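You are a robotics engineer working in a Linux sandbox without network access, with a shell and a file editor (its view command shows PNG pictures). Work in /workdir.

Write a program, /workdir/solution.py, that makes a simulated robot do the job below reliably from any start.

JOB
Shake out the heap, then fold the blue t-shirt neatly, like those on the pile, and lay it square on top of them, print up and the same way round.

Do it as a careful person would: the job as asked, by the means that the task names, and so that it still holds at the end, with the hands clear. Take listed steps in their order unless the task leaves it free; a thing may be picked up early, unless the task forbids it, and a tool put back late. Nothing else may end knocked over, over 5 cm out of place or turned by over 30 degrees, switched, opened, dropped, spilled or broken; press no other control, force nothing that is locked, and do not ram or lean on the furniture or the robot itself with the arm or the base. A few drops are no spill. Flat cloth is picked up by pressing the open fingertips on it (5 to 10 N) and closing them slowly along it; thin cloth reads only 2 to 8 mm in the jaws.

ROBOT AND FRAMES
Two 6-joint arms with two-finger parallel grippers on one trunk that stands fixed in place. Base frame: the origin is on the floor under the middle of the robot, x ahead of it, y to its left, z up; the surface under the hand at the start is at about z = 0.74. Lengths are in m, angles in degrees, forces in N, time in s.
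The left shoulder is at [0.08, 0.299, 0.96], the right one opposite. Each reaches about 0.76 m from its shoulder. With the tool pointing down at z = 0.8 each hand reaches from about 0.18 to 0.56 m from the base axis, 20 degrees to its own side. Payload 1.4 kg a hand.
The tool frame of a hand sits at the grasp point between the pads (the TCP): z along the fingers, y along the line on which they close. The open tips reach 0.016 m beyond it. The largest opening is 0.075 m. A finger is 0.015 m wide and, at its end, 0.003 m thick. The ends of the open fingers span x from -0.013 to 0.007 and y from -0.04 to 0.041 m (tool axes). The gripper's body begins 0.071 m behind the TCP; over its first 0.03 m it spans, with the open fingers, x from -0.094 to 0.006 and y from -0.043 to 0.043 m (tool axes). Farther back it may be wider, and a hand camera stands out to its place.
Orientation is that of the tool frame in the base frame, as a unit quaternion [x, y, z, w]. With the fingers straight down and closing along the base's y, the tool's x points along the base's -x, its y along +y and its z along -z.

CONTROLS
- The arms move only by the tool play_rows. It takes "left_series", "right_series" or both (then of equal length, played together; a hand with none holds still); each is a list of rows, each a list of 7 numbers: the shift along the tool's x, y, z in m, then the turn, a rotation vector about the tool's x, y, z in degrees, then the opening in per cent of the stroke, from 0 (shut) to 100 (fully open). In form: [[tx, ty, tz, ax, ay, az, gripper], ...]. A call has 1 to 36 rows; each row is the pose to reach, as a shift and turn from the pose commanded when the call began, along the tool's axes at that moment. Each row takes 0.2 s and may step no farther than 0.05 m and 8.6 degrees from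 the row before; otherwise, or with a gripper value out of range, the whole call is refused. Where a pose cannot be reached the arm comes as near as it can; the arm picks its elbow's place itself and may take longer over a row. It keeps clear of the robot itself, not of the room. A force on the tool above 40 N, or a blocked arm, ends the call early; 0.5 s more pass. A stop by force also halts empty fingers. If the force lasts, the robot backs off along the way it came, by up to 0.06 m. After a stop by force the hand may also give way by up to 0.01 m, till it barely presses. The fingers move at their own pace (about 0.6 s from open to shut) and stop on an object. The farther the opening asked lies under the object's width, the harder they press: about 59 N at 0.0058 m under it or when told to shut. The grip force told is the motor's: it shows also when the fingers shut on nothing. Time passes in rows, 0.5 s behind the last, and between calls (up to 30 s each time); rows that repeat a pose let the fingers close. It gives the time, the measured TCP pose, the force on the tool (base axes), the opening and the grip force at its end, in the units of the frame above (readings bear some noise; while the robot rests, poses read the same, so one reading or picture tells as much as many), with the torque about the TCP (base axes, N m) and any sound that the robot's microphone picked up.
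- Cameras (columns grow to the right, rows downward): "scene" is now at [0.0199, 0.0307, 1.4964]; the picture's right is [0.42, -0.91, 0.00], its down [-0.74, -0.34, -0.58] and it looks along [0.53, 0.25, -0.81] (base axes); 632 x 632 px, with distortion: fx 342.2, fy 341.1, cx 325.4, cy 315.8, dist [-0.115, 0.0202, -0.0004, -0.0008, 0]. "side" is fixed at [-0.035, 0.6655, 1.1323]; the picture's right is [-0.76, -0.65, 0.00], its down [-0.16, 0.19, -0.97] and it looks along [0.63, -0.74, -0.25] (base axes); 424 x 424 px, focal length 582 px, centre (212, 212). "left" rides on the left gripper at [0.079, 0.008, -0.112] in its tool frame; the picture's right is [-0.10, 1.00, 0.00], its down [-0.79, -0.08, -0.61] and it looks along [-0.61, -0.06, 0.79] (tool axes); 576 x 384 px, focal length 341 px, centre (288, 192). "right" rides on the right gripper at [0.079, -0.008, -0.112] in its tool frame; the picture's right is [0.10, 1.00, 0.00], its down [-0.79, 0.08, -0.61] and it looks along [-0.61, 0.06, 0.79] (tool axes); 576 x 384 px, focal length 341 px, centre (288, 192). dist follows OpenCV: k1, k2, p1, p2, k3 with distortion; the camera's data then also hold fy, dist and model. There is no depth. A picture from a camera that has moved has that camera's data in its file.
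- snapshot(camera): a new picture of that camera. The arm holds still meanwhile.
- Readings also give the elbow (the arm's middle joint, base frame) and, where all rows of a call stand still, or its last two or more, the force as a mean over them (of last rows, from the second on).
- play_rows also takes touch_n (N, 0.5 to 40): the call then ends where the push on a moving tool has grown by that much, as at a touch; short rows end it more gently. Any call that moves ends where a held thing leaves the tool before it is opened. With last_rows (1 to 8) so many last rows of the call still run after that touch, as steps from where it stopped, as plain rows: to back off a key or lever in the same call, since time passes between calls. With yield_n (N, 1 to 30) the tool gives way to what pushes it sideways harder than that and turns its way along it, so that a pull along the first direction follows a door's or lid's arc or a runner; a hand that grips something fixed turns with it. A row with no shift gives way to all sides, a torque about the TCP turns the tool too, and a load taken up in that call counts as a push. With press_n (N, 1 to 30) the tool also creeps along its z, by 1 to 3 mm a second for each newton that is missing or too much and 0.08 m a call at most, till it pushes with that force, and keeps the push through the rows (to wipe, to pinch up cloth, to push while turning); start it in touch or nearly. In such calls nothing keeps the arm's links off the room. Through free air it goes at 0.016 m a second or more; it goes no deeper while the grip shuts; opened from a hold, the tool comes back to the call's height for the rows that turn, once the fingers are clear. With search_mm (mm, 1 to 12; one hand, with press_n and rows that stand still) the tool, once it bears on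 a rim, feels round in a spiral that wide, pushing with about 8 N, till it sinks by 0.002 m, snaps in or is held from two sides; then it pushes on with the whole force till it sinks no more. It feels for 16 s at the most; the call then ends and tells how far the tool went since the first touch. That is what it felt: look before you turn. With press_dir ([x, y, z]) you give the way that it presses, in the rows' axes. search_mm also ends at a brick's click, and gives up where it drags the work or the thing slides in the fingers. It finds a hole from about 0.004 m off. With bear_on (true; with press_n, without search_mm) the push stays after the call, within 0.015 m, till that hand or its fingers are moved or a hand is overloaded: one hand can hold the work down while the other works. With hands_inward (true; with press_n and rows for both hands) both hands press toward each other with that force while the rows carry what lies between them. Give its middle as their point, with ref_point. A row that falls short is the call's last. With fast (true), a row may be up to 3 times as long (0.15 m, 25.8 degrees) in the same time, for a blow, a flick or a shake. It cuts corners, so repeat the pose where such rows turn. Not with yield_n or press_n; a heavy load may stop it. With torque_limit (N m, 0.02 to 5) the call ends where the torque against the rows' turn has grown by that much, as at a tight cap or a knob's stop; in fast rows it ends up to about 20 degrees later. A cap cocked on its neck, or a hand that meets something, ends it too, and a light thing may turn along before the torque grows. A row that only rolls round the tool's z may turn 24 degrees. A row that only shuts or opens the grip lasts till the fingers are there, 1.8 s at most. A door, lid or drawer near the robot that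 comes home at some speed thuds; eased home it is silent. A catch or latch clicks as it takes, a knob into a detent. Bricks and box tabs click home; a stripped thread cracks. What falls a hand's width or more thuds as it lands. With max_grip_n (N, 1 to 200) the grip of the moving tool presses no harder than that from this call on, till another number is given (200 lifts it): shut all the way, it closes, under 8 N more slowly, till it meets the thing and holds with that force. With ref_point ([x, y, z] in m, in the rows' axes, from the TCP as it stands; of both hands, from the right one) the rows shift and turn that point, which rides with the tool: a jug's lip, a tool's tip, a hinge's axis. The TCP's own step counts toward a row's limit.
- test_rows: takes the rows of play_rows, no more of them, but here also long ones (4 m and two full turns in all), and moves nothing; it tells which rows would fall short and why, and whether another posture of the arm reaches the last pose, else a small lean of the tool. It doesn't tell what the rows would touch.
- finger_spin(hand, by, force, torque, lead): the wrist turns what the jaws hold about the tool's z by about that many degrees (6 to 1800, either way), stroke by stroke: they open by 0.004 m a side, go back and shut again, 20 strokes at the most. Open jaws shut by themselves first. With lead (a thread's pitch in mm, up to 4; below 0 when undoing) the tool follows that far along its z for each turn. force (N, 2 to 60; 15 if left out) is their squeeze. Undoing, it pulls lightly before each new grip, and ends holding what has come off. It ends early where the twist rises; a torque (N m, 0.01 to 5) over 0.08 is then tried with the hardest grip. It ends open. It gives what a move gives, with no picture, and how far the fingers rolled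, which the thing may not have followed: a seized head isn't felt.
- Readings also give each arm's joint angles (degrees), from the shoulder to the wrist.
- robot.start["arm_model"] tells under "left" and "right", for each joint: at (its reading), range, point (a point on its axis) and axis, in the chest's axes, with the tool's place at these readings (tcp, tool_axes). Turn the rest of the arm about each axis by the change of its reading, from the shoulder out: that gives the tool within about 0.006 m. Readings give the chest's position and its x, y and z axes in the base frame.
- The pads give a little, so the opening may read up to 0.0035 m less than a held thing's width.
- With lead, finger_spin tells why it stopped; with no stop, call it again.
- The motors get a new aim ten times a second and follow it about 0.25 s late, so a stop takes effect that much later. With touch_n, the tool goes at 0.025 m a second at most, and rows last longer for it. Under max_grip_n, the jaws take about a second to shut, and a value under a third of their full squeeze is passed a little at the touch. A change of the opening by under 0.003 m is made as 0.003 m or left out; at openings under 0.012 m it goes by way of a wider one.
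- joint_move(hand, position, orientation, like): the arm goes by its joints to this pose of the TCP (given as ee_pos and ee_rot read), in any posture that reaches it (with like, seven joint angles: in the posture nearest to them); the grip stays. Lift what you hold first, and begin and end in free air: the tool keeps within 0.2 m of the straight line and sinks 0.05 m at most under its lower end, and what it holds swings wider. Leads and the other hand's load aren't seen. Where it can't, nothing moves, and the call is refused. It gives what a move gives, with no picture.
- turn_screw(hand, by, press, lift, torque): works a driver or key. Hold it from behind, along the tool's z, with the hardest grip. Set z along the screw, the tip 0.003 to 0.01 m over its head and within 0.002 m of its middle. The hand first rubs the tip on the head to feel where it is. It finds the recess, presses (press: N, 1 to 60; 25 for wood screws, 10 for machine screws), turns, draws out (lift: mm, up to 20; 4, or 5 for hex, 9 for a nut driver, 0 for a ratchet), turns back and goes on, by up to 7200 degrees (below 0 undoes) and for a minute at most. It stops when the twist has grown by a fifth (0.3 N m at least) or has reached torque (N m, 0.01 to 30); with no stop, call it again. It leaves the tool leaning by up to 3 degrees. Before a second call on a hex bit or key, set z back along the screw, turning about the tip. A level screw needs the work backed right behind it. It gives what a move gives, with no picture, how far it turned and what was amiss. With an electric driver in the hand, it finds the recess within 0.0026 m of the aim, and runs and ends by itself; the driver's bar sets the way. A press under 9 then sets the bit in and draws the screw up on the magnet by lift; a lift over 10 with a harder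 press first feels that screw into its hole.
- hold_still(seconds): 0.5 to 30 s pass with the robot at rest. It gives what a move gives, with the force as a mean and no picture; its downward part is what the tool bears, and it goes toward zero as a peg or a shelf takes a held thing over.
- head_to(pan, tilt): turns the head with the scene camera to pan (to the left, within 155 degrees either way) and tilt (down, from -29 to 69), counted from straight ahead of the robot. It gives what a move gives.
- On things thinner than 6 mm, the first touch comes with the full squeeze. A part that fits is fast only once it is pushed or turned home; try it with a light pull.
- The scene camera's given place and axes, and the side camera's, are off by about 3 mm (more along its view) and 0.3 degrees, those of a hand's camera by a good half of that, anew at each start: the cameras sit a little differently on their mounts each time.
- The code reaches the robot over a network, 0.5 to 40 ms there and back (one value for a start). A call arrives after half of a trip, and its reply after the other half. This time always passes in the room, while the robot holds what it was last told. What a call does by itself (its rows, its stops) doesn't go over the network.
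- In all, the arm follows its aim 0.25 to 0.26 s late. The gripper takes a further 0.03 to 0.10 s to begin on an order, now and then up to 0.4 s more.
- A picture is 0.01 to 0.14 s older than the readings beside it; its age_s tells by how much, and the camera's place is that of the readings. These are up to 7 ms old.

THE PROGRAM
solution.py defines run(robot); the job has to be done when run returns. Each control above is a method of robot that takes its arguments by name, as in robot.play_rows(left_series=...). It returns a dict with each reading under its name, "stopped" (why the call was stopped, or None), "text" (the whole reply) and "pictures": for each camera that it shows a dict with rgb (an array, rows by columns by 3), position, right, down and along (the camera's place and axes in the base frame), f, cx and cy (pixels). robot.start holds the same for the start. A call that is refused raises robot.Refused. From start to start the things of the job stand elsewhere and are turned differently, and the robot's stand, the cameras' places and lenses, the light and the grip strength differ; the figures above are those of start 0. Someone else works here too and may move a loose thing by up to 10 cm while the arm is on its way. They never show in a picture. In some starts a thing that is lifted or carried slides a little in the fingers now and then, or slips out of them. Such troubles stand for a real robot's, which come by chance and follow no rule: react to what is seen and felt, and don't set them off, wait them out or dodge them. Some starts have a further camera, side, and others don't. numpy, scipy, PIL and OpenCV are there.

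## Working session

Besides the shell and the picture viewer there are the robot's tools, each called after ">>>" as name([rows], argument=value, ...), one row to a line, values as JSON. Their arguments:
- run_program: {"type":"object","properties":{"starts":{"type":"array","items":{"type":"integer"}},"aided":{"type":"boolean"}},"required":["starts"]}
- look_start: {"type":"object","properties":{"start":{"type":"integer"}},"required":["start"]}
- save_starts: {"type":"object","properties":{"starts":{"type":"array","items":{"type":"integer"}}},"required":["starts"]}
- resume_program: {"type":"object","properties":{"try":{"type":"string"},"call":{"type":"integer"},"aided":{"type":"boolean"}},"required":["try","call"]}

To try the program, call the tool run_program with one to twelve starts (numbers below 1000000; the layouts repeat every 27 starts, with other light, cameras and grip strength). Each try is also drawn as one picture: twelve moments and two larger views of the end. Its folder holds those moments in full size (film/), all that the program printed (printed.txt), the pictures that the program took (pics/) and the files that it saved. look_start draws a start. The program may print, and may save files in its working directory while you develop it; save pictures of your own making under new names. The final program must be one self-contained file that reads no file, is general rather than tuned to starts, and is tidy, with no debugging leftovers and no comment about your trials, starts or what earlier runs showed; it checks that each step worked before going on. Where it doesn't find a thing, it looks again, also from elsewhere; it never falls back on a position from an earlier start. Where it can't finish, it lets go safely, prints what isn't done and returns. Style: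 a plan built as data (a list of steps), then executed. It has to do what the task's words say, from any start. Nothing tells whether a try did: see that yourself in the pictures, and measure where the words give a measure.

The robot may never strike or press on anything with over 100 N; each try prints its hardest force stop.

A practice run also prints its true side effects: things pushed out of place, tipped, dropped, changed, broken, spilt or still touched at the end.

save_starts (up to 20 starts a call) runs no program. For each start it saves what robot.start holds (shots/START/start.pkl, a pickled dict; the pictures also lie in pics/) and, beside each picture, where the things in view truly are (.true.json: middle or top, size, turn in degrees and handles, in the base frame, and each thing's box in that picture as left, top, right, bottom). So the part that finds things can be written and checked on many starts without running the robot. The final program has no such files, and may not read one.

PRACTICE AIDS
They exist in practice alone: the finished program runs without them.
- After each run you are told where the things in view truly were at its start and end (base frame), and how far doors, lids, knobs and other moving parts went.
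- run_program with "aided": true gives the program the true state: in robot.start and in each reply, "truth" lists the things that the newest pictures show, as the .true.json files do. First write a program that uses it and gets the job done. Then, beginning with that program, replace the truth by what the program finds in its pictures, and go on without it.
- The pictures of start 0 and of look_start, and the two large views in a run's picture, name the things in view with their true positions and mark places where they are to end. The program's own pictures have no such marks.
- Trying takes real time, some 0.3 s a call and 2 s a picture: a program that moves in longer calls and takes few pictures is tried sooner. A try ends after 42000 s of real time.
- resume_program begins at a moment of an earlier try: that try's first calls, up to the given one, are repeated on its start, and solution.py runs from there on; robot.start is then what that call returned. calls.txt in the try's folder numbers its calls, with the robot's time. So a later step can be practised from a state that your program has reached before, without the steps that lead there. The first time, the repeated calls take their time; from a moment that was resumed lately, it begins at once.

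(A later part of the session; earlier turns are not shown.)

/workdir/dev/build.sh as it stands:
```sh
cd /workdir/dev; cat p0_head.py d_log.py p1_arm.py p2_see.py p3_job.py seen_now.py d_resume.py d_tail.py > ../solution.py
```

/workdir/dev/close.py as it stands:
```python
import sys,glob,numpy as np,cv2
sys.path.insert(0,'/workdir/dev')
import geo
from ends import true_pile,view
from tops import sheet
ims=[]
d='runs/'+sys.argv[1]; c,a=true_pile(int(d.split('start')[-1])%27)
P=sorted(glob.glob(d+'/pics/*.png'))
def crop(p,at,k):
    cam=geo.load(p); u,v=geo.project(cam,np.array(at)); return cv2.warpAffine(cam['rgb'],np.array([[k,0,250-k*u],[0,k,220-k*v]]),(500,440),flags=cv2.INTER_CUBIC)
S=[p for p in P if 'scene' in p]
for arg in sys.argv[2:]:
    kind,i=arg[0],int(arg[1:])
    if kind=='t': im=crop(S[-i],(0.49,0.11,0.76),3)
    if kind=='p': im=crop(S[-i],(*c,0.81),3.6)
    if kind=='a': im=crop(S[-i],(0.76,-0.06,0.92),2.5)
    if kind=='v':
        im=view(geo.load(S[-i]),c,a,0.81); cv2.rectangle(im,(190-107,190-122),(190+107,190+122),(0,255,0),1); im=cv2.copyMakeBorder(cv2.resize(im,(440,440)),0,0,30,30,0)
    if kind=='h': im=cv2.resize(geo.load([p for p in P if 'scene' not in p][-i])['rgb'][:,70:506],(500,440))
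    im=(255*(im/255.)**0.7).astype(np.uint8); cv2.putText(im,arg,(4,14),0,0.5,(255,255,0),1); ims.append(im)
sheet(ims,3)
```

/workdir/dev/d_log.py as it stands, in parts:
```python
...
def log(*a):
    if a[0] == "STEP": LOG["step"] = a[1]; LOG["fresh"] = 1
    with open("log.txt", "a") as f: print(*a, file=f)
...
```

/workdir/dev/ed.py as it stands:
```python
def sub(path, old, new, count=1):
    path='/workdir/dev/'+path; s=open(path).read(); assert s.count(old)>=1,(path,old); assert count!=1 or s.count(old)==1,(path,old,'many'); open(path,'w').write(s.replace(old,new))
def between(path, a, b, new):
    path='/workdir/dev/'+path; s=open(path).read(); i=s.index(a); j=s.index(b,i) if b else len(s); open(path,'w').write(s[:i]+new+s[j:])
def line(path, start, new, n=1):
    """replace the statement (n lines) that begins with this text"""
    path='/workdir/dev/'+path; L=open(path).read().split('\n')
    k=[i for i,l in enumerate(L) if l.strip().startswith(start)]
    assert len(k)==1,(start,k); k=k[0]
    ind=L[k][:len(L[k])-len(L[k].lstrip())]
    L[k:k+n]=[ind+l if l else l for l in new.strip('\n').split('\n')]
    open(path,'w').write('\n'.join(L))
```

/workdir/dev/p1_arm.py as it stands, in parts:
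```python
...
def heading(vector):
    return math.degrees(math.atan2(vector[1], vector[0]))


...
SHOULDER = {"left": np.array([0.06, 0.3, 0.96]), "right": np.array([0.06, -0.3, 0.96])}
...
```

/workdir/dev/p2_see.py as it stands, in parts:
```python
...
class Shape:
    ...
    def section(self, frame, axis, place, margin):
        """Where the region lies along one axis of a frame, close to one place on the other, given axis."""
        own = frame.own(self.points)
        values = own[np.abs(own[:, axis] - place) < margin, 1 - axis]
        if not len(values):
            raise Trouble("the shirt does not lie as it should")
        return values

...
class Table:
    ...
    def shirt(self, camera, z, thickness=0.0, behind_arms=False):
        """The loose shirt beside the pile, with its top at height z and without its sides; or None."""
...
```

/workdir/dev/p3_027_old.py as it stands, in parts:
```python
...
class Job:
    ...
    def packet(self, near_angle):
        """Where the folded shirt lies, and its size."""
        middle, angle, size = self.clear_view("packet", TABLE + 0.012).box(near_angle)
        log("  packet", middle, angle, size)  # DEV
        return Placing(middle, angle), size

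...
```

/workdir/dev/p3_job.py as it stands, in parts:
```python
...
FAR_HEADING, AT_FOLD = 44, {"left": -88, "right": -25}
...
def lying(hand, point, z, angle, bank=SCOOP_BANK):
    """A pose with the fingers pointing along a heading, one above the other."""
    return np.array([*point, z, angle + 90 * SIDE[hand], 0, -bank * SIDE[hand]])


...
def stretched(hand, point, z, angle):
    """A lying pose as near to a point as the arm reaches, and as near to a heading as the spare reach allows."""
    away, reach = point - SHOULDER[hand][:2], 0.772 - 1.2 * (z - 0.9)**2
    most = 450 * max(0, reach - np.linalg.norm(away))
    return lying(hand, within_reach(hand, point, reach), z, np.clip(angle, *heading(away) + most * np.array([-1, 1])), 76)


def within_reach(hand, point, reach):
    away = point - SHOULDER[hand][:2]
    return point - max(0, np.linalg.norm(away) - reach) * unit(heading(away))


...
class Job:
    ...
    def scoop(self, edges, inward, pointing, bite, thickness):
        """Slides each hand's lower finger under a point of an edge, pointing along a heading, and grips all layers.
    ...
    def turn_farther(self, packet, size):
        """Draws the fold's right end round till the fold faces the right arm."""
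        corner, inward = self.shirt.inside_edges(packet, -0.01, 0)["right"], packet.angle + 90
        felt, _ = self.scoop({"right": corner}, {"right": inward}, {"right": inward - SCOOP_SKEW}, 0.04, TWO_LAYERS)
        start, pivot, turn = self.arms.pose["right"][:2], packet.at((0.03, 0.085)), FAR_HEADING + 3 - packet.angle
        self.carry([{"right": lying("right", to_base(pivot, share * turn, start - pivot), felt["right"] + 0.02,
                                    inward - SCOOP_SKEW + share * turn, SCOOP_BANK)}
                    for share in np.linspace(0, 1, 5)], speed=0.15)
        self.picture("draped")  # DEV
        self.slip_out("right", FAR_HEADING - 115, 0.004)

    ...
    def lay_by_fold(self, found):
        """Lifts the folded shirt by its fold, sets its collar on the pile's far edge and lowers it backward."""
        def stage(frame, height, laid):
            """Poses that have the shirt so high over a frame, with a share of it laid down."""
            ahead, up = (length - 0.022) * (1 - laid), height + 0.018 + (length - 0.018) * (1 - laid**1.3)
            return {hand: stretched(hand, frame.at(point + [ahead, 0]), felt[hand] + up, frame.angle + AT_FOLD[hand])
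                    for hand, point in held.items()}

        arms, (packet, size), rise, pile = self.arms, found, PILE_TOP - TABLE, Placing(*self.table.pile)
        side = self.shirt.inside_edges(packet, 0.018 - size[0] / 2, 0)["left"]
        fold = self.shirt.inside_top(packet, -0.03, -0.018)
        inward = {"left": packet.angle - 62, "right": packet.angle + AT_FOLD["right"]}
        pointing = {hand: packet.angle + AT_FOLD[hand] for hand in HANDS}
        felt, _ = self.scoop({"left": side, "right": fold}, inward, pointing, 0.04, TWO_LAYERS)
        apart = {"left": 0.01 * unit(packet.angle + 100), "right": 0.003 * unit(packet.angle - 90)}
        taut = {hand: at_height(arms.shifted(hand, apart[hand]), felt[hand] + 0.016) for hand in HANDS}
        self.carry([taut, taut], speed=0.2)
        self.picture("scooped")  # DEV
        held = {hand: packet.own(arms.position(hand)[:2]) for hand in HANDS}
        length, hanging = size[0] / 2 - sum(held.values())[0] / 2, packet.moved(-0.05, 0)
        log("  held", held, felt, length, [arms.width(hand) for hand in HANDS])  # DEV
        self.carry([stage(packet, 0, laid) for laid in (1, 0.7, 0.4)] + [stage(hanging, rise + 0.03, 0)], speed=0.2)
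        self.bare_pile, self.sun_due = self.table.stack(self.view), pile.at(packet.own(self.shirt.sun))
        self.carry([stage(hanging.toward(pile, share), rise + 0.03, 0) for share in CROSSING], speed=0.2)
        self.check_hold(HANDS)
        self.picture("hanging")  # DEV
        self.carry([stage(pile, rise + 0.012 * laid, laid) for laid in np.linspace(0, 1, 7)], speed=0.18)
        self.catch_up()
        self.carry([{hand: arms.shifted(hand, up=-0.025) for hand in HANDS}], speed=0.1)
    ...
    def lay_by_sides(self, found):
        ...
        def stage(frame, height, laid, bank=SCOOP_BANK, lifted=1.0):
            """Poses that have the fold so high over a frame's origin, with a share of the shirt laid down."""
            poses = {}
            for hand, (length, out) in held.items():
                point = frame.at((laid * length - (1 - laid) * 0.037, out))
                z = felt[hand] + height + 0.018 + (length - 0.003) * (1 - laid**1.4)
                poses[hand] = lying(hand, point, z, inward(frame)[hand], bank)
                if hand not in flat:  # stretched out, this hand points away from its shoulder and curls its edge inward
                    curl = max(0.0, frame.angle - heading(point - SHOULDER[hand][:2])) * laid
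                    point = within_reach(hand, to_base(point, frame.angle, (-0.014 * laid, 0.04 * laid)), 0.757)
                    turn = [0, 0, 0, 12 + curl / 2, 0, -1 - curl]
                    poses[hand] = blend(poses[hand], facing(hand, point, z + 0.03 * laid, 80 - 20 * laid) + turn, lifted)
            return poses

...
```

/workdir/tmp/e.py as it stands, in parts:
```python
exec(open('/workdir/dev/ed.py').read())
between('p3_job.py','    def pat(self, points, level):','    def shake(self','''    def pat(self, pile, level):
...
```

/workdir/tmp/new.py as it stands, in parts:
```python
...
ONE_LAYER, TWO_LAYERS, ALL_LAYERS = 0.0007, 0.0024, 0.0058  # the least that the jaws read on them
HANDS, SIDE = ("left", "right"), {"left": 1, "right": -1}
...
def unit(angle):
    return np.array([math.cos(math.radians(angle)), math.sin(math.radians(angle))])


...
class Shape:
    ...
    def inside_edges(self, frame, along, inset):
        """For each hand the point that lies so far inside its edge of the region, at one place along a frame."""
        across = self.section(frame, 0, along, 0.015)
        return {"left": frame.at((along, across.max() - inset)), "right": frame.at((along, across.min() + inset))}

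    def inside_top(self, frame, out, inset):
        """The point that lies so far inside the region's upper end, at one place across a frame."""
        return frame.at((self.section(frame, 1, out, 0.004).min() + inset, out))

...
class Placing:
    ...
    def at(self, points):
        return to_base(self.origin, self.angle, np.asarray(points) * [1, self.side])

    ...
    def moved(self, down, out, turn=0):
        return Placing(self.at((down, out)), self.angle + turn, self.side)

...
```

View /workdir/tmp/a.jpg

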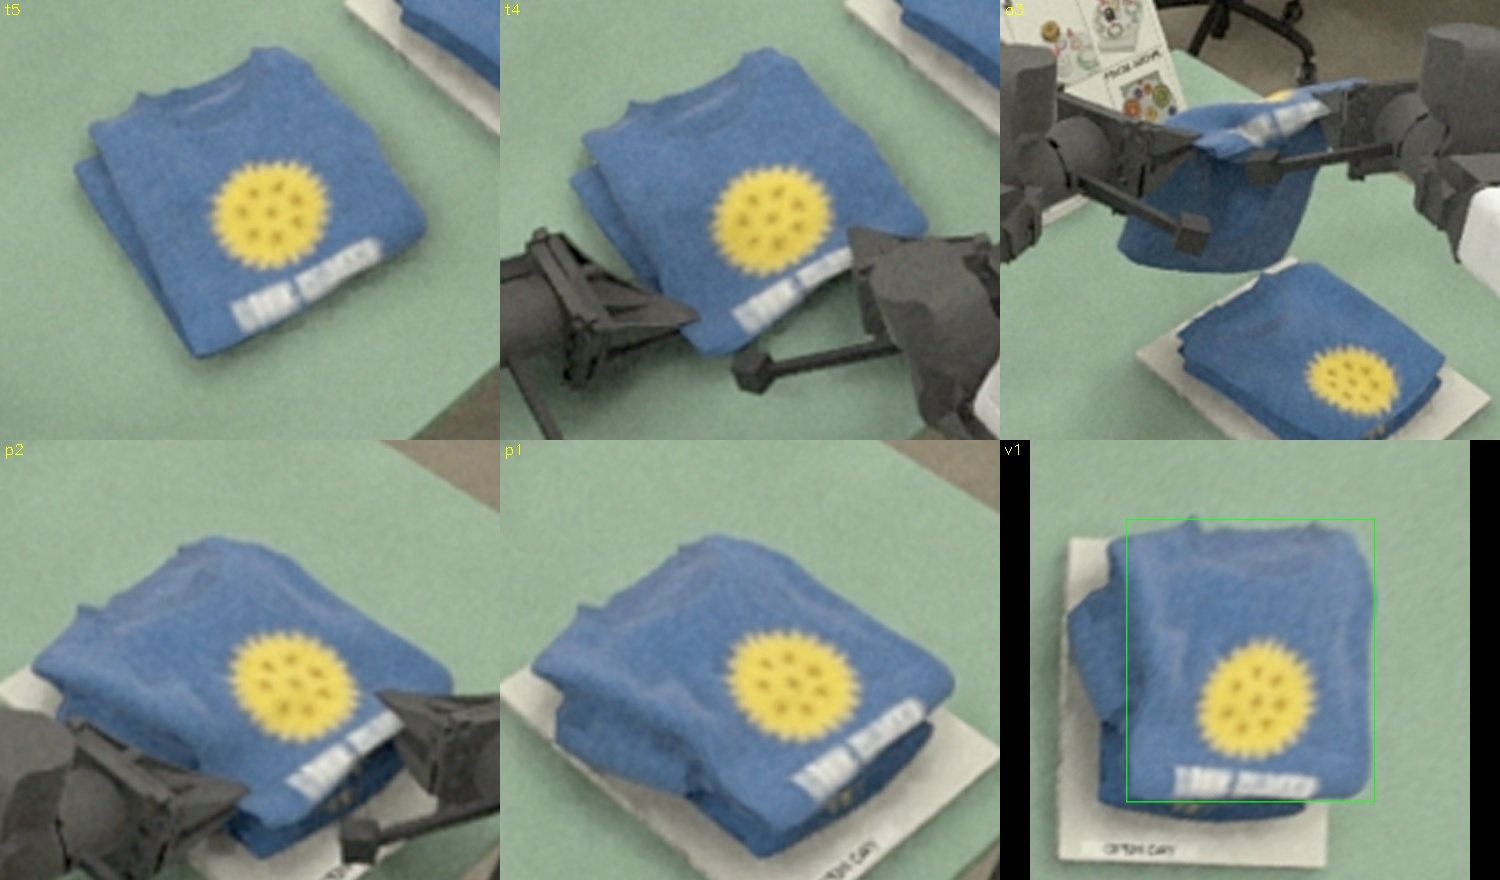

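```bash
cd /workdir; sed -n 36,76p runs/080_start364/log.txt | cut -c1-250; python3 - <<'E'
import re,numpy as np
for r in ('078','079','080'):
    print(r)
    for l in open(f'/workdir/runs/{r}_start364/log.txt'):
        if 'LOOK' in l and '{' in l:
            d=eval(l[l.index('{'):l.rindex('}')+1]); 
            if d['centre'][1]<0: o,a=np.array([0.715,-0.136]),45
            elif d['centre'][0]<0.46: o,a=np.array([0.446,0.123]),-4.4
            else: o,a=np.array([0.527,0.119]),37
            c,s=np.cos(np.radians(a)),np.sin(np.radians(a))
            f=lambda p:[round(100*v,1) for v in ((p[0]-o[0])*c+(p[1]-o[1])*s,-(p[0]-o[0])*s+(p[1]-o[1])*c,p[2])]
            print('  ',l[l.index('LOOK')+5:l.index('{')].ljust(12),*[str([float(x) for x in f(p)]).ljust(21) for p in [d['centre'],*d['own_corners'],d['neck']]])
E
grep -n "def lying" -A8 dev/*.py | grep -v old | head -14
```

```text
STEP lay it on the pile t 197.6
  #18 t=200.1 real=116 rows=7
      l [0.362 0.155 0.861] y39 t0 b-66 err=[ 0  3 -5] F=[1 1 4] w=43.7
      r [0.421 0.016 0.868] y-78 t0 b66 err=[-7  1 -6] F=[-3 -3  3] w=44.3
  #19 t=202.0 real=118 rows=7
      l [0.362 0.155 0.759] y39 t0 b-66 err=[0 2 0] F=[-1  1  5] w=43.7
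      r [0.421 0.016 0.766] y-78 t-6 b66 err=[2 0 8] F=[-3  0  6] w=44.0
  #20 t=202.7 real=119 rows=1
      l [0.362 0.155 0.752] y39 t0 b-66 err=[0 1 2] F=[0 2 6] w=43.4
      r [0.421 0.016 0.759] y-78 t-12 b66 err=[ 5  1 16] F=[-4 -1  8] w=44.0
  #21 t=203.4 real=120 rows=1
      l [0.362 0.155 0.745] y39 t0 b-66 err=[1 0 9] F=[-2  3  9] w=43.4
  #22 t=212.0 real=195 rows=14
      l [0.412 0.132 0.729] y39 t0 b-66 err=[ 2  1 12] F=[-2  2  9] w=6.2
      r [0.475 0.027 0.75 ] y-78 t0 b66 err=[ 0  3 12] F=[-3 -2  6] w=8.1
  #23 t=212.9 real=209 rows=2
      l [0.405 0.139 0.747] y39 t0 b-66 err=[ 0 -3 -2] F=[ 1 -3 -5] w=6.2
      r [0.477 0.025 0.768] y-78 t0 b66 err=[-1  4 -2] F=[ 1  3 -6] w=8.1
  #24 LOOK scooped {'centre': [0.514, 0.111, 0.752], 'top_z': 0.771, 'own_corners': [[0.556, 0.217, 0.75], [0.595, 0.15, 0.752], [0.496, 0.128, 0.752], [0.574, 0.088, 0.754]], 'lies_open': 0.29, 'neck': [0.628, 0.175, 0.742]}
  held {'left': array([-0.087,  0.087]), 'right': array([-0.095, -0.04 ])} {'left': 0.7305678302535251, 'right': 0.7518017191621907} 0.20792424898269912 [0.0062, 0.0081]
  #25 t=215.8 real=318 rows=12
      l [0.514 0.217 1.021] y39 t0 b-76 err=[ 4 -1 -9] F=[ 0 -2 -2] w=6.2
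      r [0.584 0.111 1.043] y-78 t0 b76 err=[ -1   4 -13] F=[-1  0 -3] w=8.1
  #26 t=218.7 real=352 rows=11
      l [ 0.735 -0.009  1.021] y60 t0 b-76 err=[-7 -1  7] F=[-17   6  -2] w=5.9
      r [ 0.784 -0.113  1.043] y-76 t0 b76 err=[-3  1  7] F=[-16  -3  -3] w=8.1
  #27 LOOK hanging {'centre': [0.776, -0.049, 0.964], 'top_z': 1.048, 'own_corners': [[0.737, 0.021, 0.88], [0.77, -0.05, 0.858], [0.775, -0.029, 0.961], [0.796, -0.067, 0.901]], 'lies_open': 0.12, 'neck': [0.794, -0.034, 0.846]}
  #28 t=221.8 real=391 rows=13 gap=0.057
      l [ 0.603 -0.139  0.814] y47 t0 b-76 err=[ 2 -1  9] F=[2 0 1] w=5.9
      r [ 0.687 -0.235  0.835] y-70 t0 b76 err=[3 3 6] F=[1 1 3] w=7.7
  #29 t=222.5 real=401 rows=1
      l [ 0.601 -0.138  0.814] y47 t0 b-76 err=[ 4 -1  9] F=[ 3 -2  1] w=5.9
      r [ 0.684 -0.238  0.835] y-70 t0 b76 err=[3 5 6] F=[2 1 2] w=7.7
  #30 t=223.4 real=414 rows=2
      l [ 0.601 -0.138  0.789] y47 t0 b-76 err=[ 1  1 12] F=[-9  5  6] w=6.2
      r [ 0.684 -0.238  0.81 ] y-70 t0 b76 err=[-2  4  6] F=[-7  1  5] w=8.1
  #31 t=224.2 real=424 rows=1
      l [ 0.601 -0.138  0.782] y47 t0 b-76 err=[ 2  0 18] F=[-9  6  6] w=6.2
      r [ 0.684 -0.238  0.803] y-70 t0 b76 err=[-1  4 12] F=[-7  0  6] w=8.1
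  #32 LOOK placed held {'centre': [0.705, -0.134, 0.805], 'top_z': 0.829, 'own_corners': [[0.697, -0.008, 0.8], [0.756, -0.075, 0.81], [0.704, -0.107, 0.807], [0.774, -0.106, 0.819]], 'lies_open': 0.29, 'neck': [0.809, -0.057, 0.794]}
  #33 t=224.9 real=435 rows=1
078
   survey       [-1.3, -0.4, 75.2]    [8.7, 5.0, 75.0]      [7.7, -2.6, 75.3]     [-1.5, 1.8, 75.2]     [1.8, -6.0, 75.4]     [11.7, -2.6, 74.2]   
   heap         [-1.3, -0.4, 75.2]    [8.7, 5.0, 75.0]      [7.7, -2.6, 75.3]     [-1.5, 1.8, 75.2]     [1.8, -6.0, 75.4]     [11.7, -2.6, 74.2]   
   draped       [-1.6, -0.2, 75.5]    [8.5, 5.1, 74.9]      [7.2, -2.4, 75.2]     [-1.9, 2.3, 75.3]     [1.4, -5.6, 76.5]     [11.3, -2.6, 74.2]   
   packet       [-2.4, 0.0, 75.3]     [8.1, 4.7, 75.0]      [6.2, -2.7, 75.1]     [-2.4, 2.6, 75.2]     [0.4, -5.7, 75.4]     [10.4, -3.1, 74.2]   
   scooped      [-2.4, -0.3, 75.2]    [7.6, 5.4, 75.0]      [6.3, -2.3, 75.2]     [-2.6, 2.2, 75.2]     [0.9, -5.8, 75.4]     [10.5, -2.4, 74.2]   
   hanging      [10.3, 1.1, 95.7]     [12.0, 9.4, 86.7]     [11.0, 1.5, 86.0]     [11.4, 3.3, 96.1]     [11.4, -0.5, 87.7]    [11.7, -0.6, 84.4]   
   hanging      [10.3, 1.0, 95.7]     [12.0, 9.3, 86.7]     [11.0, 1.4, 86.0]     [11.5, 3.3, 96.1]     [11.5, -0.4, 87.7]    [11.6, -0.6, 84.4]   
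   placed held  [-0.3, 0.4, 80.6]     [8.1, 9.9, 79.9]      [6.4, 1.6, 81.1]      [0.9, 1.9, 80.3]      [8.4, -0.2, 81.1]     [12.1, -1.5, 79.4]   
   final        [-0.4, 0.5, 80.7]     [8.1, 9.8, 79.9]      [6.4, 1.6, 81.0]      [0.9, 1.9, 80.3]      [8.5, -0.3, 81.0]     [12.2, -1.6, 79.4]   
079
   survey       [-1.3, -0.4, 75.2]    [8.7, 5.0, 75.0]      [7.7, -2.6, 75.3]     [-1.5, 1.8, 75.2]     [1.8, -6.0, 75.4]     [11.7, -2.6, 74.2]   
   heap         [-1.3, -0.4, 75.2]    [8.7, 5.0, 75.0]      [7.7, -2.6, 75.3]     [-1.5, 1.8, 75.2]     [1.8, -6.0, 75.4]     [11.7, -2.6, 74.2]   
   draped       [-0.6, -0.2, 75.6]    [9.3, 5.3, 75.0]      [8.1, -2.4, 75.2]     [-1.0, 2.3, 75.2]     [2.6, -5.6, 76.8]     [12.2, -2.4, 74.2]   
   packet       [-1.1, -0.2, 75.3]    [9.1, 5.1, 75.0]      [7.6, -2.5, 75.2]     [-1.3, 2.3, 75.2]     [1.9, -5.7, 75.5]     [11.8, -2.8, 74.2]   
   scooped      [-1.5, -0.2, 75.2]    [8.8, 5.0, 75.0]      [7.2, -2.6, 75.2]     [-1.7, 2.3, 75.2]     [1.5, -5.9, 75.4]     [11.4, -3.0, 74.2]   
   hanging      [8.7, -0.5, 94.6]     [10.9, 3.7, 84.0]     [11.5, -1.6, 85.1]    [10.9, 1.8, 95.6]     [8.0, -4.2, 92.1]     [14.5, -5.0, 83.7]   
   placed held  [-0.6, -0.8, 81.3]    [6.9, 5.8, 81.6]      [8.8, -1.7, 81.4]     [-0.4, 1.9, 82.7]     [4.1, -6.1, 81.6]     [11.2, -4.1, 80.1]   
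   final        [-0.6, -0.8, 81.4]    [7.1, 5.8, 81.3]      [8.9, -1.8, 81.2]     [-0.3, 1.8, 82.8]     [4.0, -6.2, 81.6]     [11.2, -4.2, 80.1]   
   inspect      [-0.6, -0.8, 81.4]    [7.1, 5.8, 81.3]      [8.9, -1.8, 81.2]     [-0.3, 1.8, 82.8]     [4.0, -6.2, 81.6]     [11.2, -4.2, 80.1]   
080
   survey       [-1.3, -0.4, 75.2]    [8.7, 5.0, 75.0]      [7.7, -2.6, 75.3]     [-1.5, 1.8, 75.2]     [1.8, -6.0, 75.4]     [11.7, -2.6, 74.2]   
   heap         [-1.3, -0.4, 75.2]    [8.7, 5.0, 75.0]      [7.7, -2.6, 75.3]     [-1.5, 1.8, 75.2]     [1.8, -6.0, 75.4]     [11.7, -2.6, 74.2]   
   draped       [-0.8, -0.2, 75.6]    [9.0, 5.5, 74.9]      [8.0, -2.2, 75.2]     [-1.2, 2.1, 75.2]     [2.6, -5.5, 76.7]     [12.2, -2.1, 74.2]   
   packet       [-1.3, -0.1, 75.2]    [8.8, 5.2, 75.0]      [7.5, -2.4, 75.2]     [-1.6, 2.4, 75.2]     [1.8, -5.7, 75.4]     [11.6, -2.6, 74.2]   
   scooped      [-1.5, 0.1, 75.2]     [8.2, 6.1, 75.0]      [7.3, -1.6, 75.2]     [-1.9, 2.6, 75.2]     [1.9, -5.3, 75.4]     [11.4, -1.6, 74.2]   
   hanging      [10.5, 1.8, 96.4]     [12.7, 9.5, 88.0]     [10.0, 2.2, 85.8]     [11.8, 3.3, 96.1]     [10.6, -0.8, 90.1]    [12.8, 1.6, 84.6]    
   placed held  [-0.6, 0.8, 80.5]     [7.8, 10.3, 80.0]     [7.2, 1.4, 81.0]      [1.3, 2.8, 80.7]      [6.3, -2.1, 81.9]     [12.2, -1.1, 79.4]   
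   final        [-0.5, 0.9, 80.6]     [7.8, 10.4, 80.0]     [7.4, 1.4, 80.9]      [1.3, 2.8, 80.7]      [6.4, -2.1, 81.9]     [12.3, -1.1, 79.4]   
--
--
--
--
--
--
--
--
--
--
--
--
--
--
```

```bash
cd /workdir; python3 - <<'E'
exec(open('/workdir/dev/ed.py').read())
f='p3_job.py'
sub(f,'''            return {hand: stretched(hand, frame.at(point + [ahead, 0]), felt[hand] + up, frame.angle + AT_FOLD[hand])
                    for hand, point in held.items()}
''','''            z = {hand: felt[hand] + up - 0.007 * SIDE[hand] * (1 - laid) for hand in HANDS}
            return {hand: stretched(hand, frame.at(point + [ahead, 0]), z[hand], frame.angle + AT_FOLD[hand])
                    for hand, point in held.items()}
''')
sub(f,'inside_edges(packet, 0.018 - size[0] / 2, 0)["left"]','inside_edges(packet, 0.016 - size[0] / 2, 0)["left"]')
sub(f,'inside_top(packet, -0.03, -0.018)','inside_top(packet, -0.03, -0.016)')
sub(f,'''        inward = {"left": packet.angle - 62, "right": packet.angle + AT_FOLD["right"]}
        pointing = {hand: packet.angle + AT_FOLD[hand] for hand in HANDS}
        felt, _ = self.scoop({"left": side, "right": fold}, inward, pointing, 0.04, TWO_LAYERS)
        apart = {"left": 0.01 * unit(packet.angle + 100), "right": 0.003 * unit(packet.angle - 90)}
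''','''        inward = {hand: packet.angle + AT_FOLD[hand] for hand in HANDS}
        felt, _ = self.scoop({"left": side, "right": fold}, inward, inward, 0.04, TWO_LAYERS)
        apart = {"left": 0.011 * unit(packet.angle + 90), "right": 0.004 * unit(packet.angle - 90)}
''')
E
sh dev/build.sh; DX=-0.014 DY=-0.04 timeout 50 python3 dev/mock2.py 13 pile 2>&1 | head -1
```

```text
survey ok 2s cpu0.6 d0 a6 g35 | far ok 17s cpu0.9 d24 a64 g35 | near ok 17s cpu0.5 d0 a54 g35 | closer ok 9s cpu0.1 d0 a9 g35 | half ok 23s cpu0.3 d0 a30 g35 | turn ok 19s cpu0.1 d0 a15 g35 | turn2 ok 20s cpu0.1 d0 a20 g35 | pile ok 35s cpu0.4 d0 a10 g35 | 
```

>>> resume_program(try="076_start364", call=96, aided=true)

```text
start 364: the program ran to its end; ended at 230 s after 41 calls; force stops 0; side effects: none; picture: runs/081_start364/film.png
truly, at the start (base frame, m): blue t-shirt middle [0.383, 0.284, 0.777], its own corners (two of the hem, then the upper outer ends) [[0.423, 0.341, 0.742], [0.412, 0.288, 0.742], [0.312, 0.199, 0.741], [0.348, 0.339, 0.745]], the middle of its top edge [0.355, 0.265, 0.797], 17% lying open; shirt board middle [0.71, -0.143, 0.746], turned -46.0 degrees; folded blue t-shirt middle [0.71, -0.136, 0.762], turned -47.0 degrees; folded blue t-shirt middle [0.719, -0.136, 0.783], turned -44.0 degrees
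truly, at the end (base frame, m): blue t-shirt middle [0.711, -0.137, 0.807], its own corners (two of the hem, then the upper outer ends) [[0.715, -0.013, 0.801], [0.77, -0.08, 0.807], [0.709, -0.116, 0.805], [0.775, -0.079, 0.807]], the middle of its top edge [0.804, -0.079, 0.795], 29% lying open
177 s: find the pile and the shirt
179 s: turn it round
198 s: lay it on the pile
230 s: bring the shirt in front of the robot
```

```bash
cd /workdir; cat > dev/own.py <<'E'
import sys,numpy as np
for r in sys.argv[1:]:
    print(r)
    for l in open(f'/workdir/runs/{r}_start364/log.txt'):
        if 'LOOK' in l and '{' in l:
            d=eval(l[l.index('{'):l.rindex('}')+1]); 
            if d['centre'][1]<0: o,a=np.array([0.715,-0.136]),45
            elif d['centre'][0]<0.46: continue
            else: o,a=np.array([0.527,0.119]),37
            c,s=np.cos(np.radians(a)),np.sin(np.radians(a))
            f=lambda p:[round(100*v,1) for v in ((p[0]-o[0])*c+(p[1]-o[1])*s,-(p[0]-o[0])*s+(p[1]-o[1])*c,p[2])]
            print('  ',l[l.index('LOOK')+5:l.index('{')].ljust(12),*[str([float(x) for x in f(p)]).ljust(21) for p in [d['centre'],*d['own_corners'],d['neck']]])
        elif 'held' in l or 'stack' in l: print(l.rstrip()[:200])
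E
python3 dev/own.py 081; python3 dev/close.py 081_start364 t5 t4 a3 p2 p1 v1 >/dev/null 2>&1; grep -n "def lies_on_pile" -A32 dev/p3_job.py
```

```text
081
   draped       [-0.8, -0.1, 75.5]    [9.2, 5.4, 75.0]      [7.8, -2.3, 75.2]     [-1.1, 2.3, 75.3]     [2.2, -5.5, 76.5]     [12.0, -2.4, 74.2]   
   packet       [-1.1, -0.1, 75.3]    [9.1, 5.2, 75.0]      [7.8, -2.3, 75.2]     [-1.3, 2.5, 75.2]     [2.1, -5.7, 75.5]     [11.9, -2.5, 74.2]   
   scooped      [-1.2, -0.1, 75.2]    [8.5, 6.0, 75.0]      [7.6, -1.7, 75.2]     [-1.6, 2.3, 75.2]     [2.3, -5.5, 75.4]     [11.8, -1.6, 74.2]   
  held {'left': array([-0.104,  0.083]), 'right': array([-0.093, -0.041])} {'left': 0.7304819592097094, 'right': 0.7511514044806216} 0.21501748138357937 [0.0077, 0.0081]
   hanging      [9.7, 1.3, 96.7]      [11.5, 8.9, 86.1]     [9.0, 1.3, 87.2]      [10.7, 3.5, 97.3]     [9.3, -0.2, 88.4]     [9.5, -2.0, 85.4]    
   placed held  [-0.4, 0.1, 80.6]     [8.7, 8.7, 80.1]      [7.8, 0.1, 80.7]      [1.0, 1.8, 80.6]      [8.2, -0.1, 80.7]     [10.3, -2.3, 79.5]   
   final        [-0.4, 0.2, 80.7]     [8.7, 8.7, 80.1]      [7.8, 0.1, 80.7]      [1.0, 1.8, 80.5]      [8.3, -0.2, 80.7]     [10.3, -2.3, 79.5]   
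  stack overhang 0.045 sun 0.0069 added 0.0072 [-0.001  0.005]
615:    def lies_on_pile(self):
616-        stack = not self.shirt and self.grown_pile()
617-        if not stack or not 0.0042 < stack.sun_area < 0.008:
618-            return False
619-        added, eye = stack.outline[self.bare_pile.depth(stack.outline) < -0.006], self.view["position"]
620-        # The outline in view may be the upper or the lower edge of the added cloth.
621-        edges = [added + (added - eye[:2]) * lower / (eye[2] - PILE_TOP) for lower in (-0.006, 0.012)]
622-        overhang = (np.abs(to_local(*self.table.pile, edges)) - FOLDED / 2).max(axis=2).min(axis=0).max(initial=0)
623-        log("  stack overhang %.3f sun %.4f added %.4f" % (overhang, stack.sun_area, area(stack.mask & (self.bare_pile.field < -0.004))), to_local(self.sun_due, self.table.pile[1], stack.sun))  # DEV
624-        return max(overhang, *np.abs(to_local(self.sun_due, self.table.pile[1], stack.sun)) + 0.004) < self.tolerance()
625-
626-    # ------------------------------------------------------------ steps
627-
628-    def survey(self, _):
629-        """Turns the head till it sees table, pile and shirt."""
630-        self.park()
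631-        for pan, tilt in ((3, 55), (15, 50), (-15, 52), (0, 45), (0, 65)):
632-            self.robot.head_to(pan=pan, tilt=tilt)
633-            view = self.picture("survey")
634-            try:
635-                self.lay_out(Table(view))
636-            except Trouble:
637-                continue
638-            if self.table.shirt(view, TABLE):
639-                return
640-        raise Trouble("the pile and the shirt are not both in sight")
641-
642-    def fetch(self, _):
643-        """Lifts the shirt with the right hand, off the pile if it lies there, and puts it in front of the robot."""
644-        if self.shirt:
645-            self.pinch({"right": self.spot("right", self.shirt.points.mean(axis=0))})
646-        else:
647-            self.shirt, pile = self.table.stack(self.view), Placing(*self.table.pile)
```

View /workdir/tmp/a.jpg

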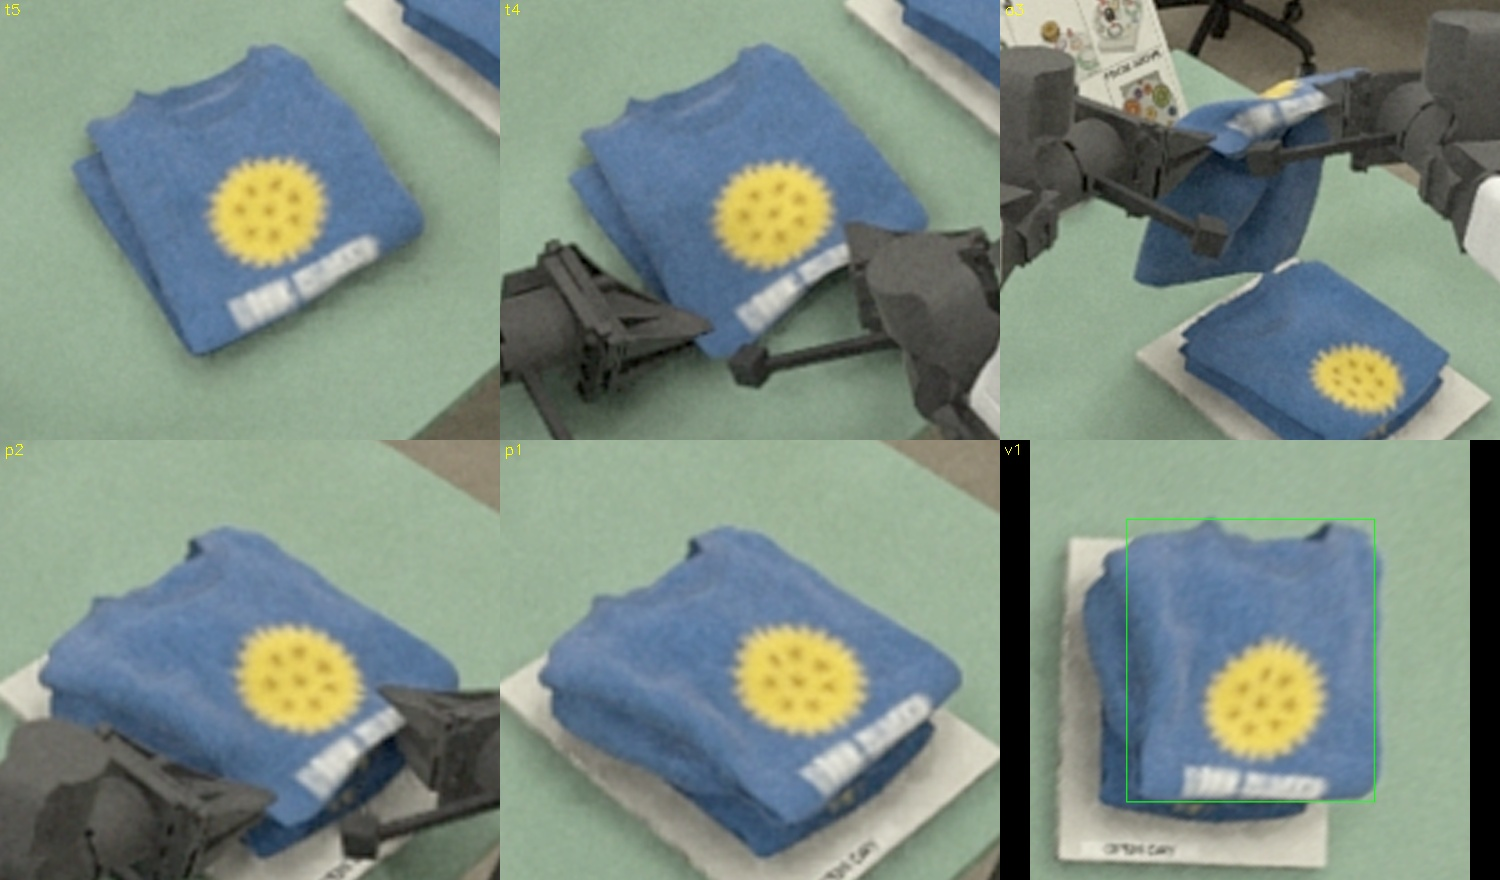

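```bash
cd /workdir; python3 - <<'E'
exec(open('/workdir/dev/ed.py').read())
f='p3_job.py'
sub(f,'''            ahead, up = (length - 0.022) * (1 - laid), height + 0.018 + (length - 0.018) * (1 - laid**1.3)
            z = {hand: felt[hand] + up - 0.007 * SIDE[hand] * (1 - laid) for hand in HANDS}
            return {hand: stretched(hand, frame.at(point + [ahead, 0]), z[hand], frame.angle + AT_FOLD[hand])
                    for hand, point in held.items()}
''','''            poses = {}
            for hand, length in lengths.items():
                point = frame.at(held[hand] + [length * (1 - laid), -0.008])
                z = felt[hand] + height + 0.018 + length * (1 - laid**1.3)
                poses[hand] = stretched(hand, point, z, frame.angle + AT_FOLD[hand])
            return poses
''')
sub(f,'inside_edges(packet, 0.016 - size[0] / 2, 0)["left"]','inside_edges(packet, 0.018 - size[0] / 2, 0)["left"]')
sub(f,'inside_top(packet, -0.03, -0.016)','inside_top(packet, -0.03, -0.02)')
sub(f,'''        inward = {hand: packet.angle + AT_FOLD[hand] for hand in HANDS}
        felt, _ = self.scoop({"left": side, "right": fold}, inward, inward, 0.04, TWO_LAYERS)
        apart = {"left": 0.011 * unit(packet.angle + 90), "right": 0.004 * unit(packet.angle - 90)}
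''','''        inward = {"left": packet.angle - 60, "right": packet.angle + AT_FOLD["right"]}
        pointing = {hand: packet.angle + AT_FOLD[hand] for hand in HANDS}
        felt, _ = self.scoop({"left": side, "right": fold}, inward, pointing, 0.04, TWO_LAYERS)
        apart = {"left": 0.01 * unit(packet.angle + 100), "right": 0.003 * unit(packet.angle - 90)}
''')
sub(f,'''        length, hanging = size[0] / 2 - sum(held.values())[0] / 2, packet.moved(-0.05, 0)
        log("  held", held, felt, length,''','''        lengths = {hand: size[0] / 2 - held[hand][0] - level for hand, level in zip(HANDS, (0.044, 0.02))}
        hanging = packet.moved(-0.05, 0)
        log("  held", held, felt, lengths,''')
E
sh dev/build.sh; DX=-0.014 DY=-0.04 timeout 50 python3 dev/mock2.py 13 pile 2>&1 | head -1
```

```text
survey ok 2s cpu0.6 d0 a6 g35 | far ok 17s cpu0.8 d24 a64 g35 | near ok 17s cpu0.6 d0 a54 g35 | closer ok 9s cpu0.1 d0 a9 g35 | half ok 23s cpu0.3 d0 a30 g35 | turn ok 19s cpu0.1 d0 a15 g35 | turn2 ok 20s cpu0.1 d0 a20 g35 | pile ok 34s cpu0.5 d0 a10 g35 | 
```

>>> resume_program(try="076_start364", call=96, aided=true)

```text
start 364: the program ran to its end; ended at 238 s after 40 calls; force stops 0; side effects: none; picture: runs/082_start364/film.png
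truly, at the start (base frame, m): blue t-shirt middle [0.383, 0.284, 0.777], its own corners (two of the hem, then the upper outer ends) [[0.423, 0.341, 0.742], [0.412, 0.288, 0.742], [0.312, 0.199, 0.741], [0.348, 0.339, 0.745]], the middle of its top edge [0.355, 0.265, 0.797], 17% lying open; shirt board middle [0.71, -0.143, 0.746], turned -46.0 degrees; folded blue t-shirt middle [0.71, -0.136, 0.762], turned -47.0 degrees; folded blue t-shirt middle [0.719, -0.136, 0.783], turned -44.0 degrees
truly, at the end (base frame, m): blue t-shirt middle [0.714, -0.138, 0.807], its own corners (two of the hem, then the upper outer ends) [[0.715, -0.019, 0.799], [0.771, -0.075, 0.804], [0.702, -0.119, 0.809], [0.784, -0.083, 0.808]], the middle of its top edge [0.817, -0.066, 0.795], 29% lying open
177 s: find the pile and the shirt
179 s: turn it round
197 s: lay it on the pile
238 s: bring the shirt in front of the robot
```

```bash
cd /workdir; python3 dev/own.py 082; python3 dev/close.py 082_start364 t5 t4 a3 p2 p1 v1 >/dev/null 2>&1; grep -n "def tolerance" -A6 dev/p3_job.py; grep -n "^FOLDED\|FOLDED =" dev/p*_*.py | grep -v old
```

```text
082
   draped       [-0.6, -0.2, 75.5]    [9.2, 5.5, 75.0]      [8.2, -2.1, 75.2]     [-1.0, 2.3, 75.2]     [2.8, -5.6, 76.7]     [12.2, -2.2, 74.2]   
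   packet       [-1.1, -0.3, 75.2]    [9.0, 5.1, 75.0]      [7.7, -2.4, 75.2]     [-1.4, 2.3, 75.2]     [2.0, -5.8, 75.5]     [11.8, -2.6, 74.2]   
   scooped      [-1.3, -0.0, 75.2]    [8.5, 5.9, 75.0]      [7.5, -1.8, 75.2]     [-1.6, 2.3, 75.2]     [2.2, -5.5, 75.5]     [11.7, -1.7, 74.2]   
  held {'left': array([-0.086,  0.088]), 'right': array([-0.097, -0.04 ])} {'left': 0.7306357171705862, 'right': 0.7528563043952241} {'left': 0.1587610442369578, 'right': 0.19344238649870463} [0.0068,
   hanging      [8.6, 0.3, 95.2]      [9.1, 7.2, 84.9]      [8.5, -0.1, 85.4]     [9.0, 2.8, 95.5]      [8.8, -2.5, 87.2]     [9.0, -3.0, 84.1]    
   placed held  [-0.3, -0.0, 80.6]    [8.2, 8.2, 79.9]      [8.1, 0.4, 80.4]      [0.2, 2.2, 80.9]      [8.5, -1.1, 80.8]     [12.0, -2.3, 79.6]   
   final        [-0.2, -0.1, 80.7]    [8.3, 8.3, 79.9]      [8.3, 0.4, 80.4]      [0.3, 2.1, 80.9]      [8.6, -1.1, 80.8]     [12.2, -2.3, 79.5]   
  stack overhang 0.042 sun 0.0063 added 0.0084 [-0.    -0.003]
530:    def tolerance(self):
531-        """How far a measured size or edge may be off. It widens with each folding, as a camera may err to one side."""
532-        return 0.022 + 0.002 * min(self.halvings, 4)
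533-
534-    def sees_things(self):
535-        return self.table and (self.shirt or self.grown_pile())
536-
dev/p0_head.py:19:FOLDED, BOARD = np.array([0.244, 0.215]), np.array([0.30, 0.25])
dev/p3_job.py:13:TURN_FOLDED = [(0.4, 0.385, 15), (0.3, 0.29, 15), (0.15, 0.165, 15), (0.06, 0.08, 15), (0.0, 0.012, 15)]
```

View /workdir/tmp/a.jpg

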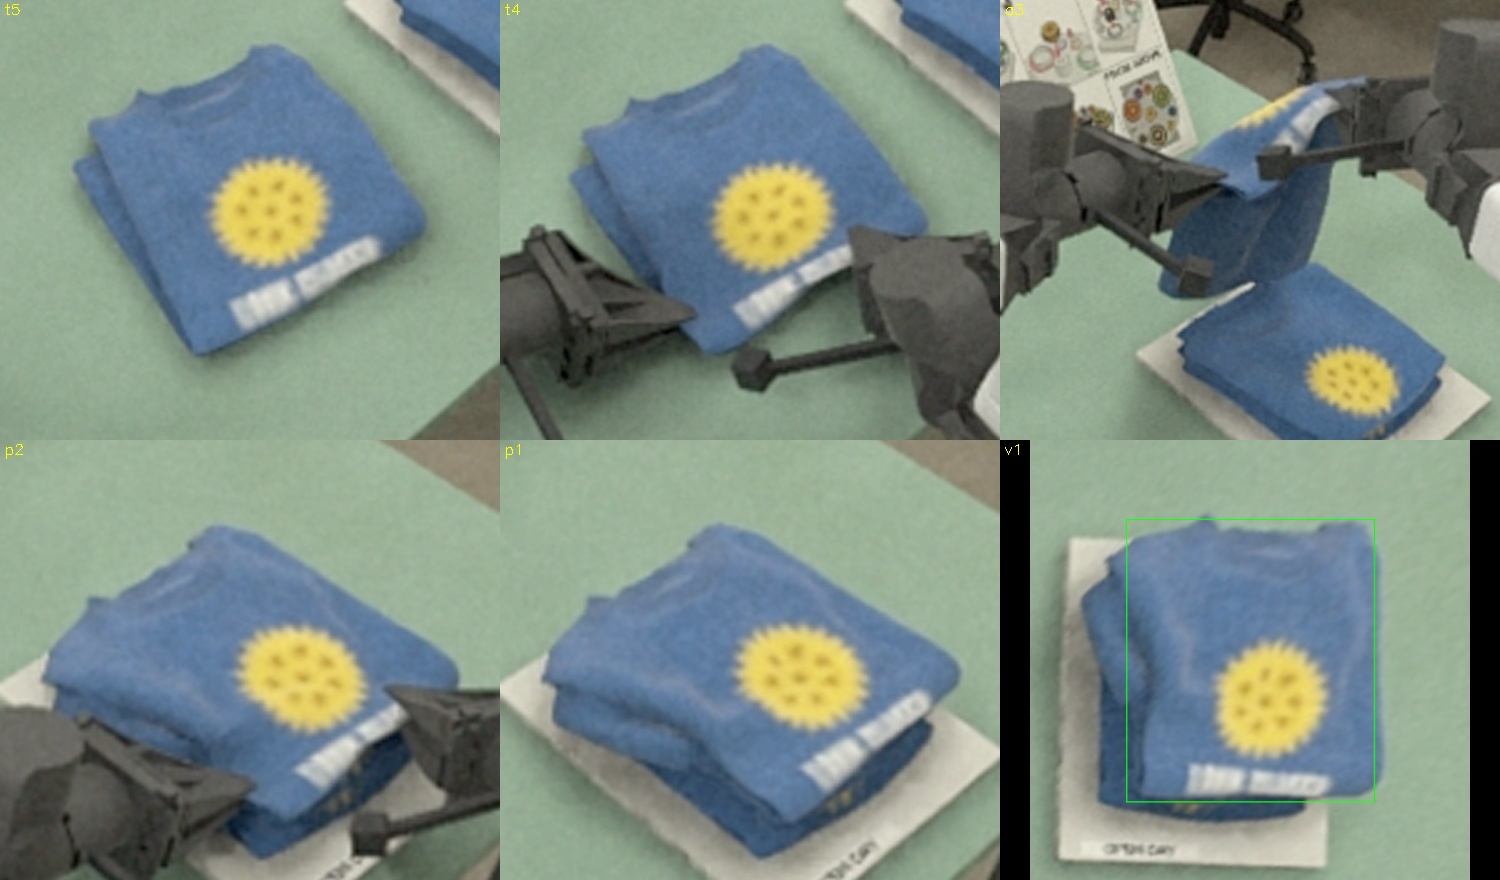

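```bash
cd /workdir; cp dev/p3_job.py dev/p3_082_old.py; grep -n "def lying" -A5 dev/p3_job.py dev/p1_arm.py; grep -n "def within_reach" -A6 dev/p3_job.py dev/p1_arm.py; grep -n "def inside_edges" -A6 dev/p2_see.py; python3 - <<'E'
exec(open('/workdir/dev/ed.py').read())
f='p3_job.py'
sub(f,'''    away, reach = point - SHOULDER[hand][:2], 0.772 - 1.2 * (z - 0.9)**2
    most = 450 * max(0, reach - np.linalg.norm(away))
    return lying(hand, within_reach(hand, point, reach), z, np.clip(angle, *heading(away) + most * np.array([-1, 1])), 76)
''','''    away, reach = point - SHOULDER[hand][:2], 0.772 - 0.6 * (z - 0.94)**2
    most = 450 * max(0, reach - np.linalg.norm(away))
    angle = np.clip(angle, heading(away) - most, heading(away) + most)
    return lying(hand, within_reach(hand, point, reach), z, angle, np.interp(z, (0.85, 1.02), (76, 88)))
''')
sub(f,'''        fold = self.shirt.inside_top(packet, -0.03, -0.02)
''','''        fold = self.shirt.inside_top(packet, self.shirt.section(packet, 0, 0.035 - size[0] / 2, 0.015).min() + 0.045, -0.02)
''')
sub(f,'packet.at((0.03, 0.085)), FAR_HEADING + 3','packet.at((0.01, 0.11)), FAR_HEADING + 3')
sub(f,'[length * (1 - laid), -0.008]','[(length + 0.012) * (1 - laid), -0.008]')
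sub(f,'"right": 0.003 * unit(packet.angle - 90)}','"right": 0.006 * unit(packet.angle - 90)}')
E
sh dev/build.sh; DX=-0.014 DY=-0.04 timeout 50 python3 dev/mock2.py 13 pile 2>&1 | head -20; grep -n "turn2\|pile" dev/mock2.py
```

```text
dev/p3_job.py:46:def lying(hand, point, z, angle, bank=SCOOP_BANK):
dev/p3_job.py-47-    """A pose with the fingers pointing along a heading, one above the other."""
dev/p3_job.py-48-    return np.array([*point, z, angle + 90 * SIDE[hand], 0, -bank * SIDE[hand]])
dev/p3_job.py-49-
dev/p3_job.py-50-
dev/p3_job.py-51-def stretched_right(point, reach, z, bank=SCOOP_BANK):
dev/p3_job.py:63:def within_reach(hand, point, reach):
dev/p3_job.py-64-    away = point - SHOULDER[hand][:2]
dev/p3_job.py-65-    return point - max(0, np.linalg.norm(away) - reach) * unit(heading(away))
dev/p3_job.py-66-
dev/p3_job.py-67-
dev/p3_job.py-68-def roomiest(table, side, angles, on_table, in_reach, nearest=0.24):
dev/p3_job.py-69-    """The placing that best keeps some points on the free table top and others within a hand's reach."""
142:    def inside_edges(self, frame, along, inset):
143-        """For each hand the point that lies so far inside its edge of the region, at one place along a frame."""
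144-        across = self.section(frame, 0, along, 0.015)
145-        return {"left": frame.at((along, across.max() - inset)), "right": frame.at((along, across.min() + inset))}
146-
147-    def inside_top(self, frame, out, inset):
148-        """The point that lies so far inside the region's upper end, at one place across a frame."""
survey ok 2s cpu0.7 d0 a6 g35 | far ok 17s cpu1.0 d24 a64 g35 | near ok 17s cpu0.7 d0 a54 g35 | closer ok 9s cpu0.1 d0 a9 g35 | half ok 23s cpu0.4 d0 a30 g35 | turn ok 19s cpu0.1 d0 a15 g35 | turn2 ok 19s cpu0.1 d0 a18 g35 | pile ok 34s cpu0.6 d0 a10 g35 | 
    l [  0.35   0.13   0.79  41.8    0.   -66.  ] [ 0.  0.  0. -6. -6.  0.] 0.106
    l [  0.35   0.13   0.78  41.8    0.   -66.  ] [ 0.  0.  0. -6. -6.  0.] 0.106
    l [  0.35   0.13   0.77  41.8    0.   -66.  ] [ 0.  0.  0. -6. -6.  0.] 0.121
    l [  0.35   0.13   0.76  41.8    0.   -66.  ] [ 0.  0.  0. -6. -6.  0.] 0.107
    l [  0.35   0.13   0.76  41.8    0.   -66.  ] [ 0.  0.  0. -6. -6.  0.] 0.107
    l [  0.36   0.12   0.71  41.8    0.   -66.  ] [ 0.  0.  0. -6. -6.  0.] 0.101
    l [  0.4    0.11   0.72  41.8    0.   -76.  ] [ 0.  0.  0. -6. -6.  6.] 0.067
    r [  0.49  -0.02   0.72 -75.2    0.    76.  ] [ 0.  0.  0. -6.  0. -6.] 0.067
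LAYOUT 13 flat [0.36 0.46] -72.0 down [0.43 0.44] -68.0 strip [0.36 0.38] -68.0 pile [ 0.72 -0.14] 45
35:    g={}; exec(compile(src,'/workdir/solution.py','exec'),g)
39:            s.pile=(np.array(t[0]['centre'][:2]),(t[0]['yaw']+90+90)%180-90) if t else (np.array([0.725,-0.13]),45.)
41:            s.top=((GRID.sum(-1)>0.31)&(GRID.sum(-1)<1.15)&(GRID[...,0]>0.18)) if rot else ((GRID[...,0]>(0.26 if s.pile[0][0]>0.46 else 0.21))&(GRID[...,0]<0.8)&(abs(GRID[...,1]-0.03)<0.55))
43:            s.free=g['Shape'](s.top&~np.all(np.abs(g['to_local'](*s.pile,GRID)+[0.008,0])<g['BOARD']/2+0.004,axis=-1))
44:        def find_pile(s,cam): return s.pile
93:        if job.pile_is_far():
95:            synth(R,P.moved(0.12,0,180)); step('turn2',lambda:job.turn_packet(job.is_packet()))
97:        step('pile',lambda:job.lay_on_pile(job.packet_points_away()))
99:        print('down',job.face_down.origin.round(2),job.face_down.angle,'strip',job.strip.origin.round(2),job.strip.angle,'pile',job.table.pile[0].round(2),round(job.table.pile[1]))
```

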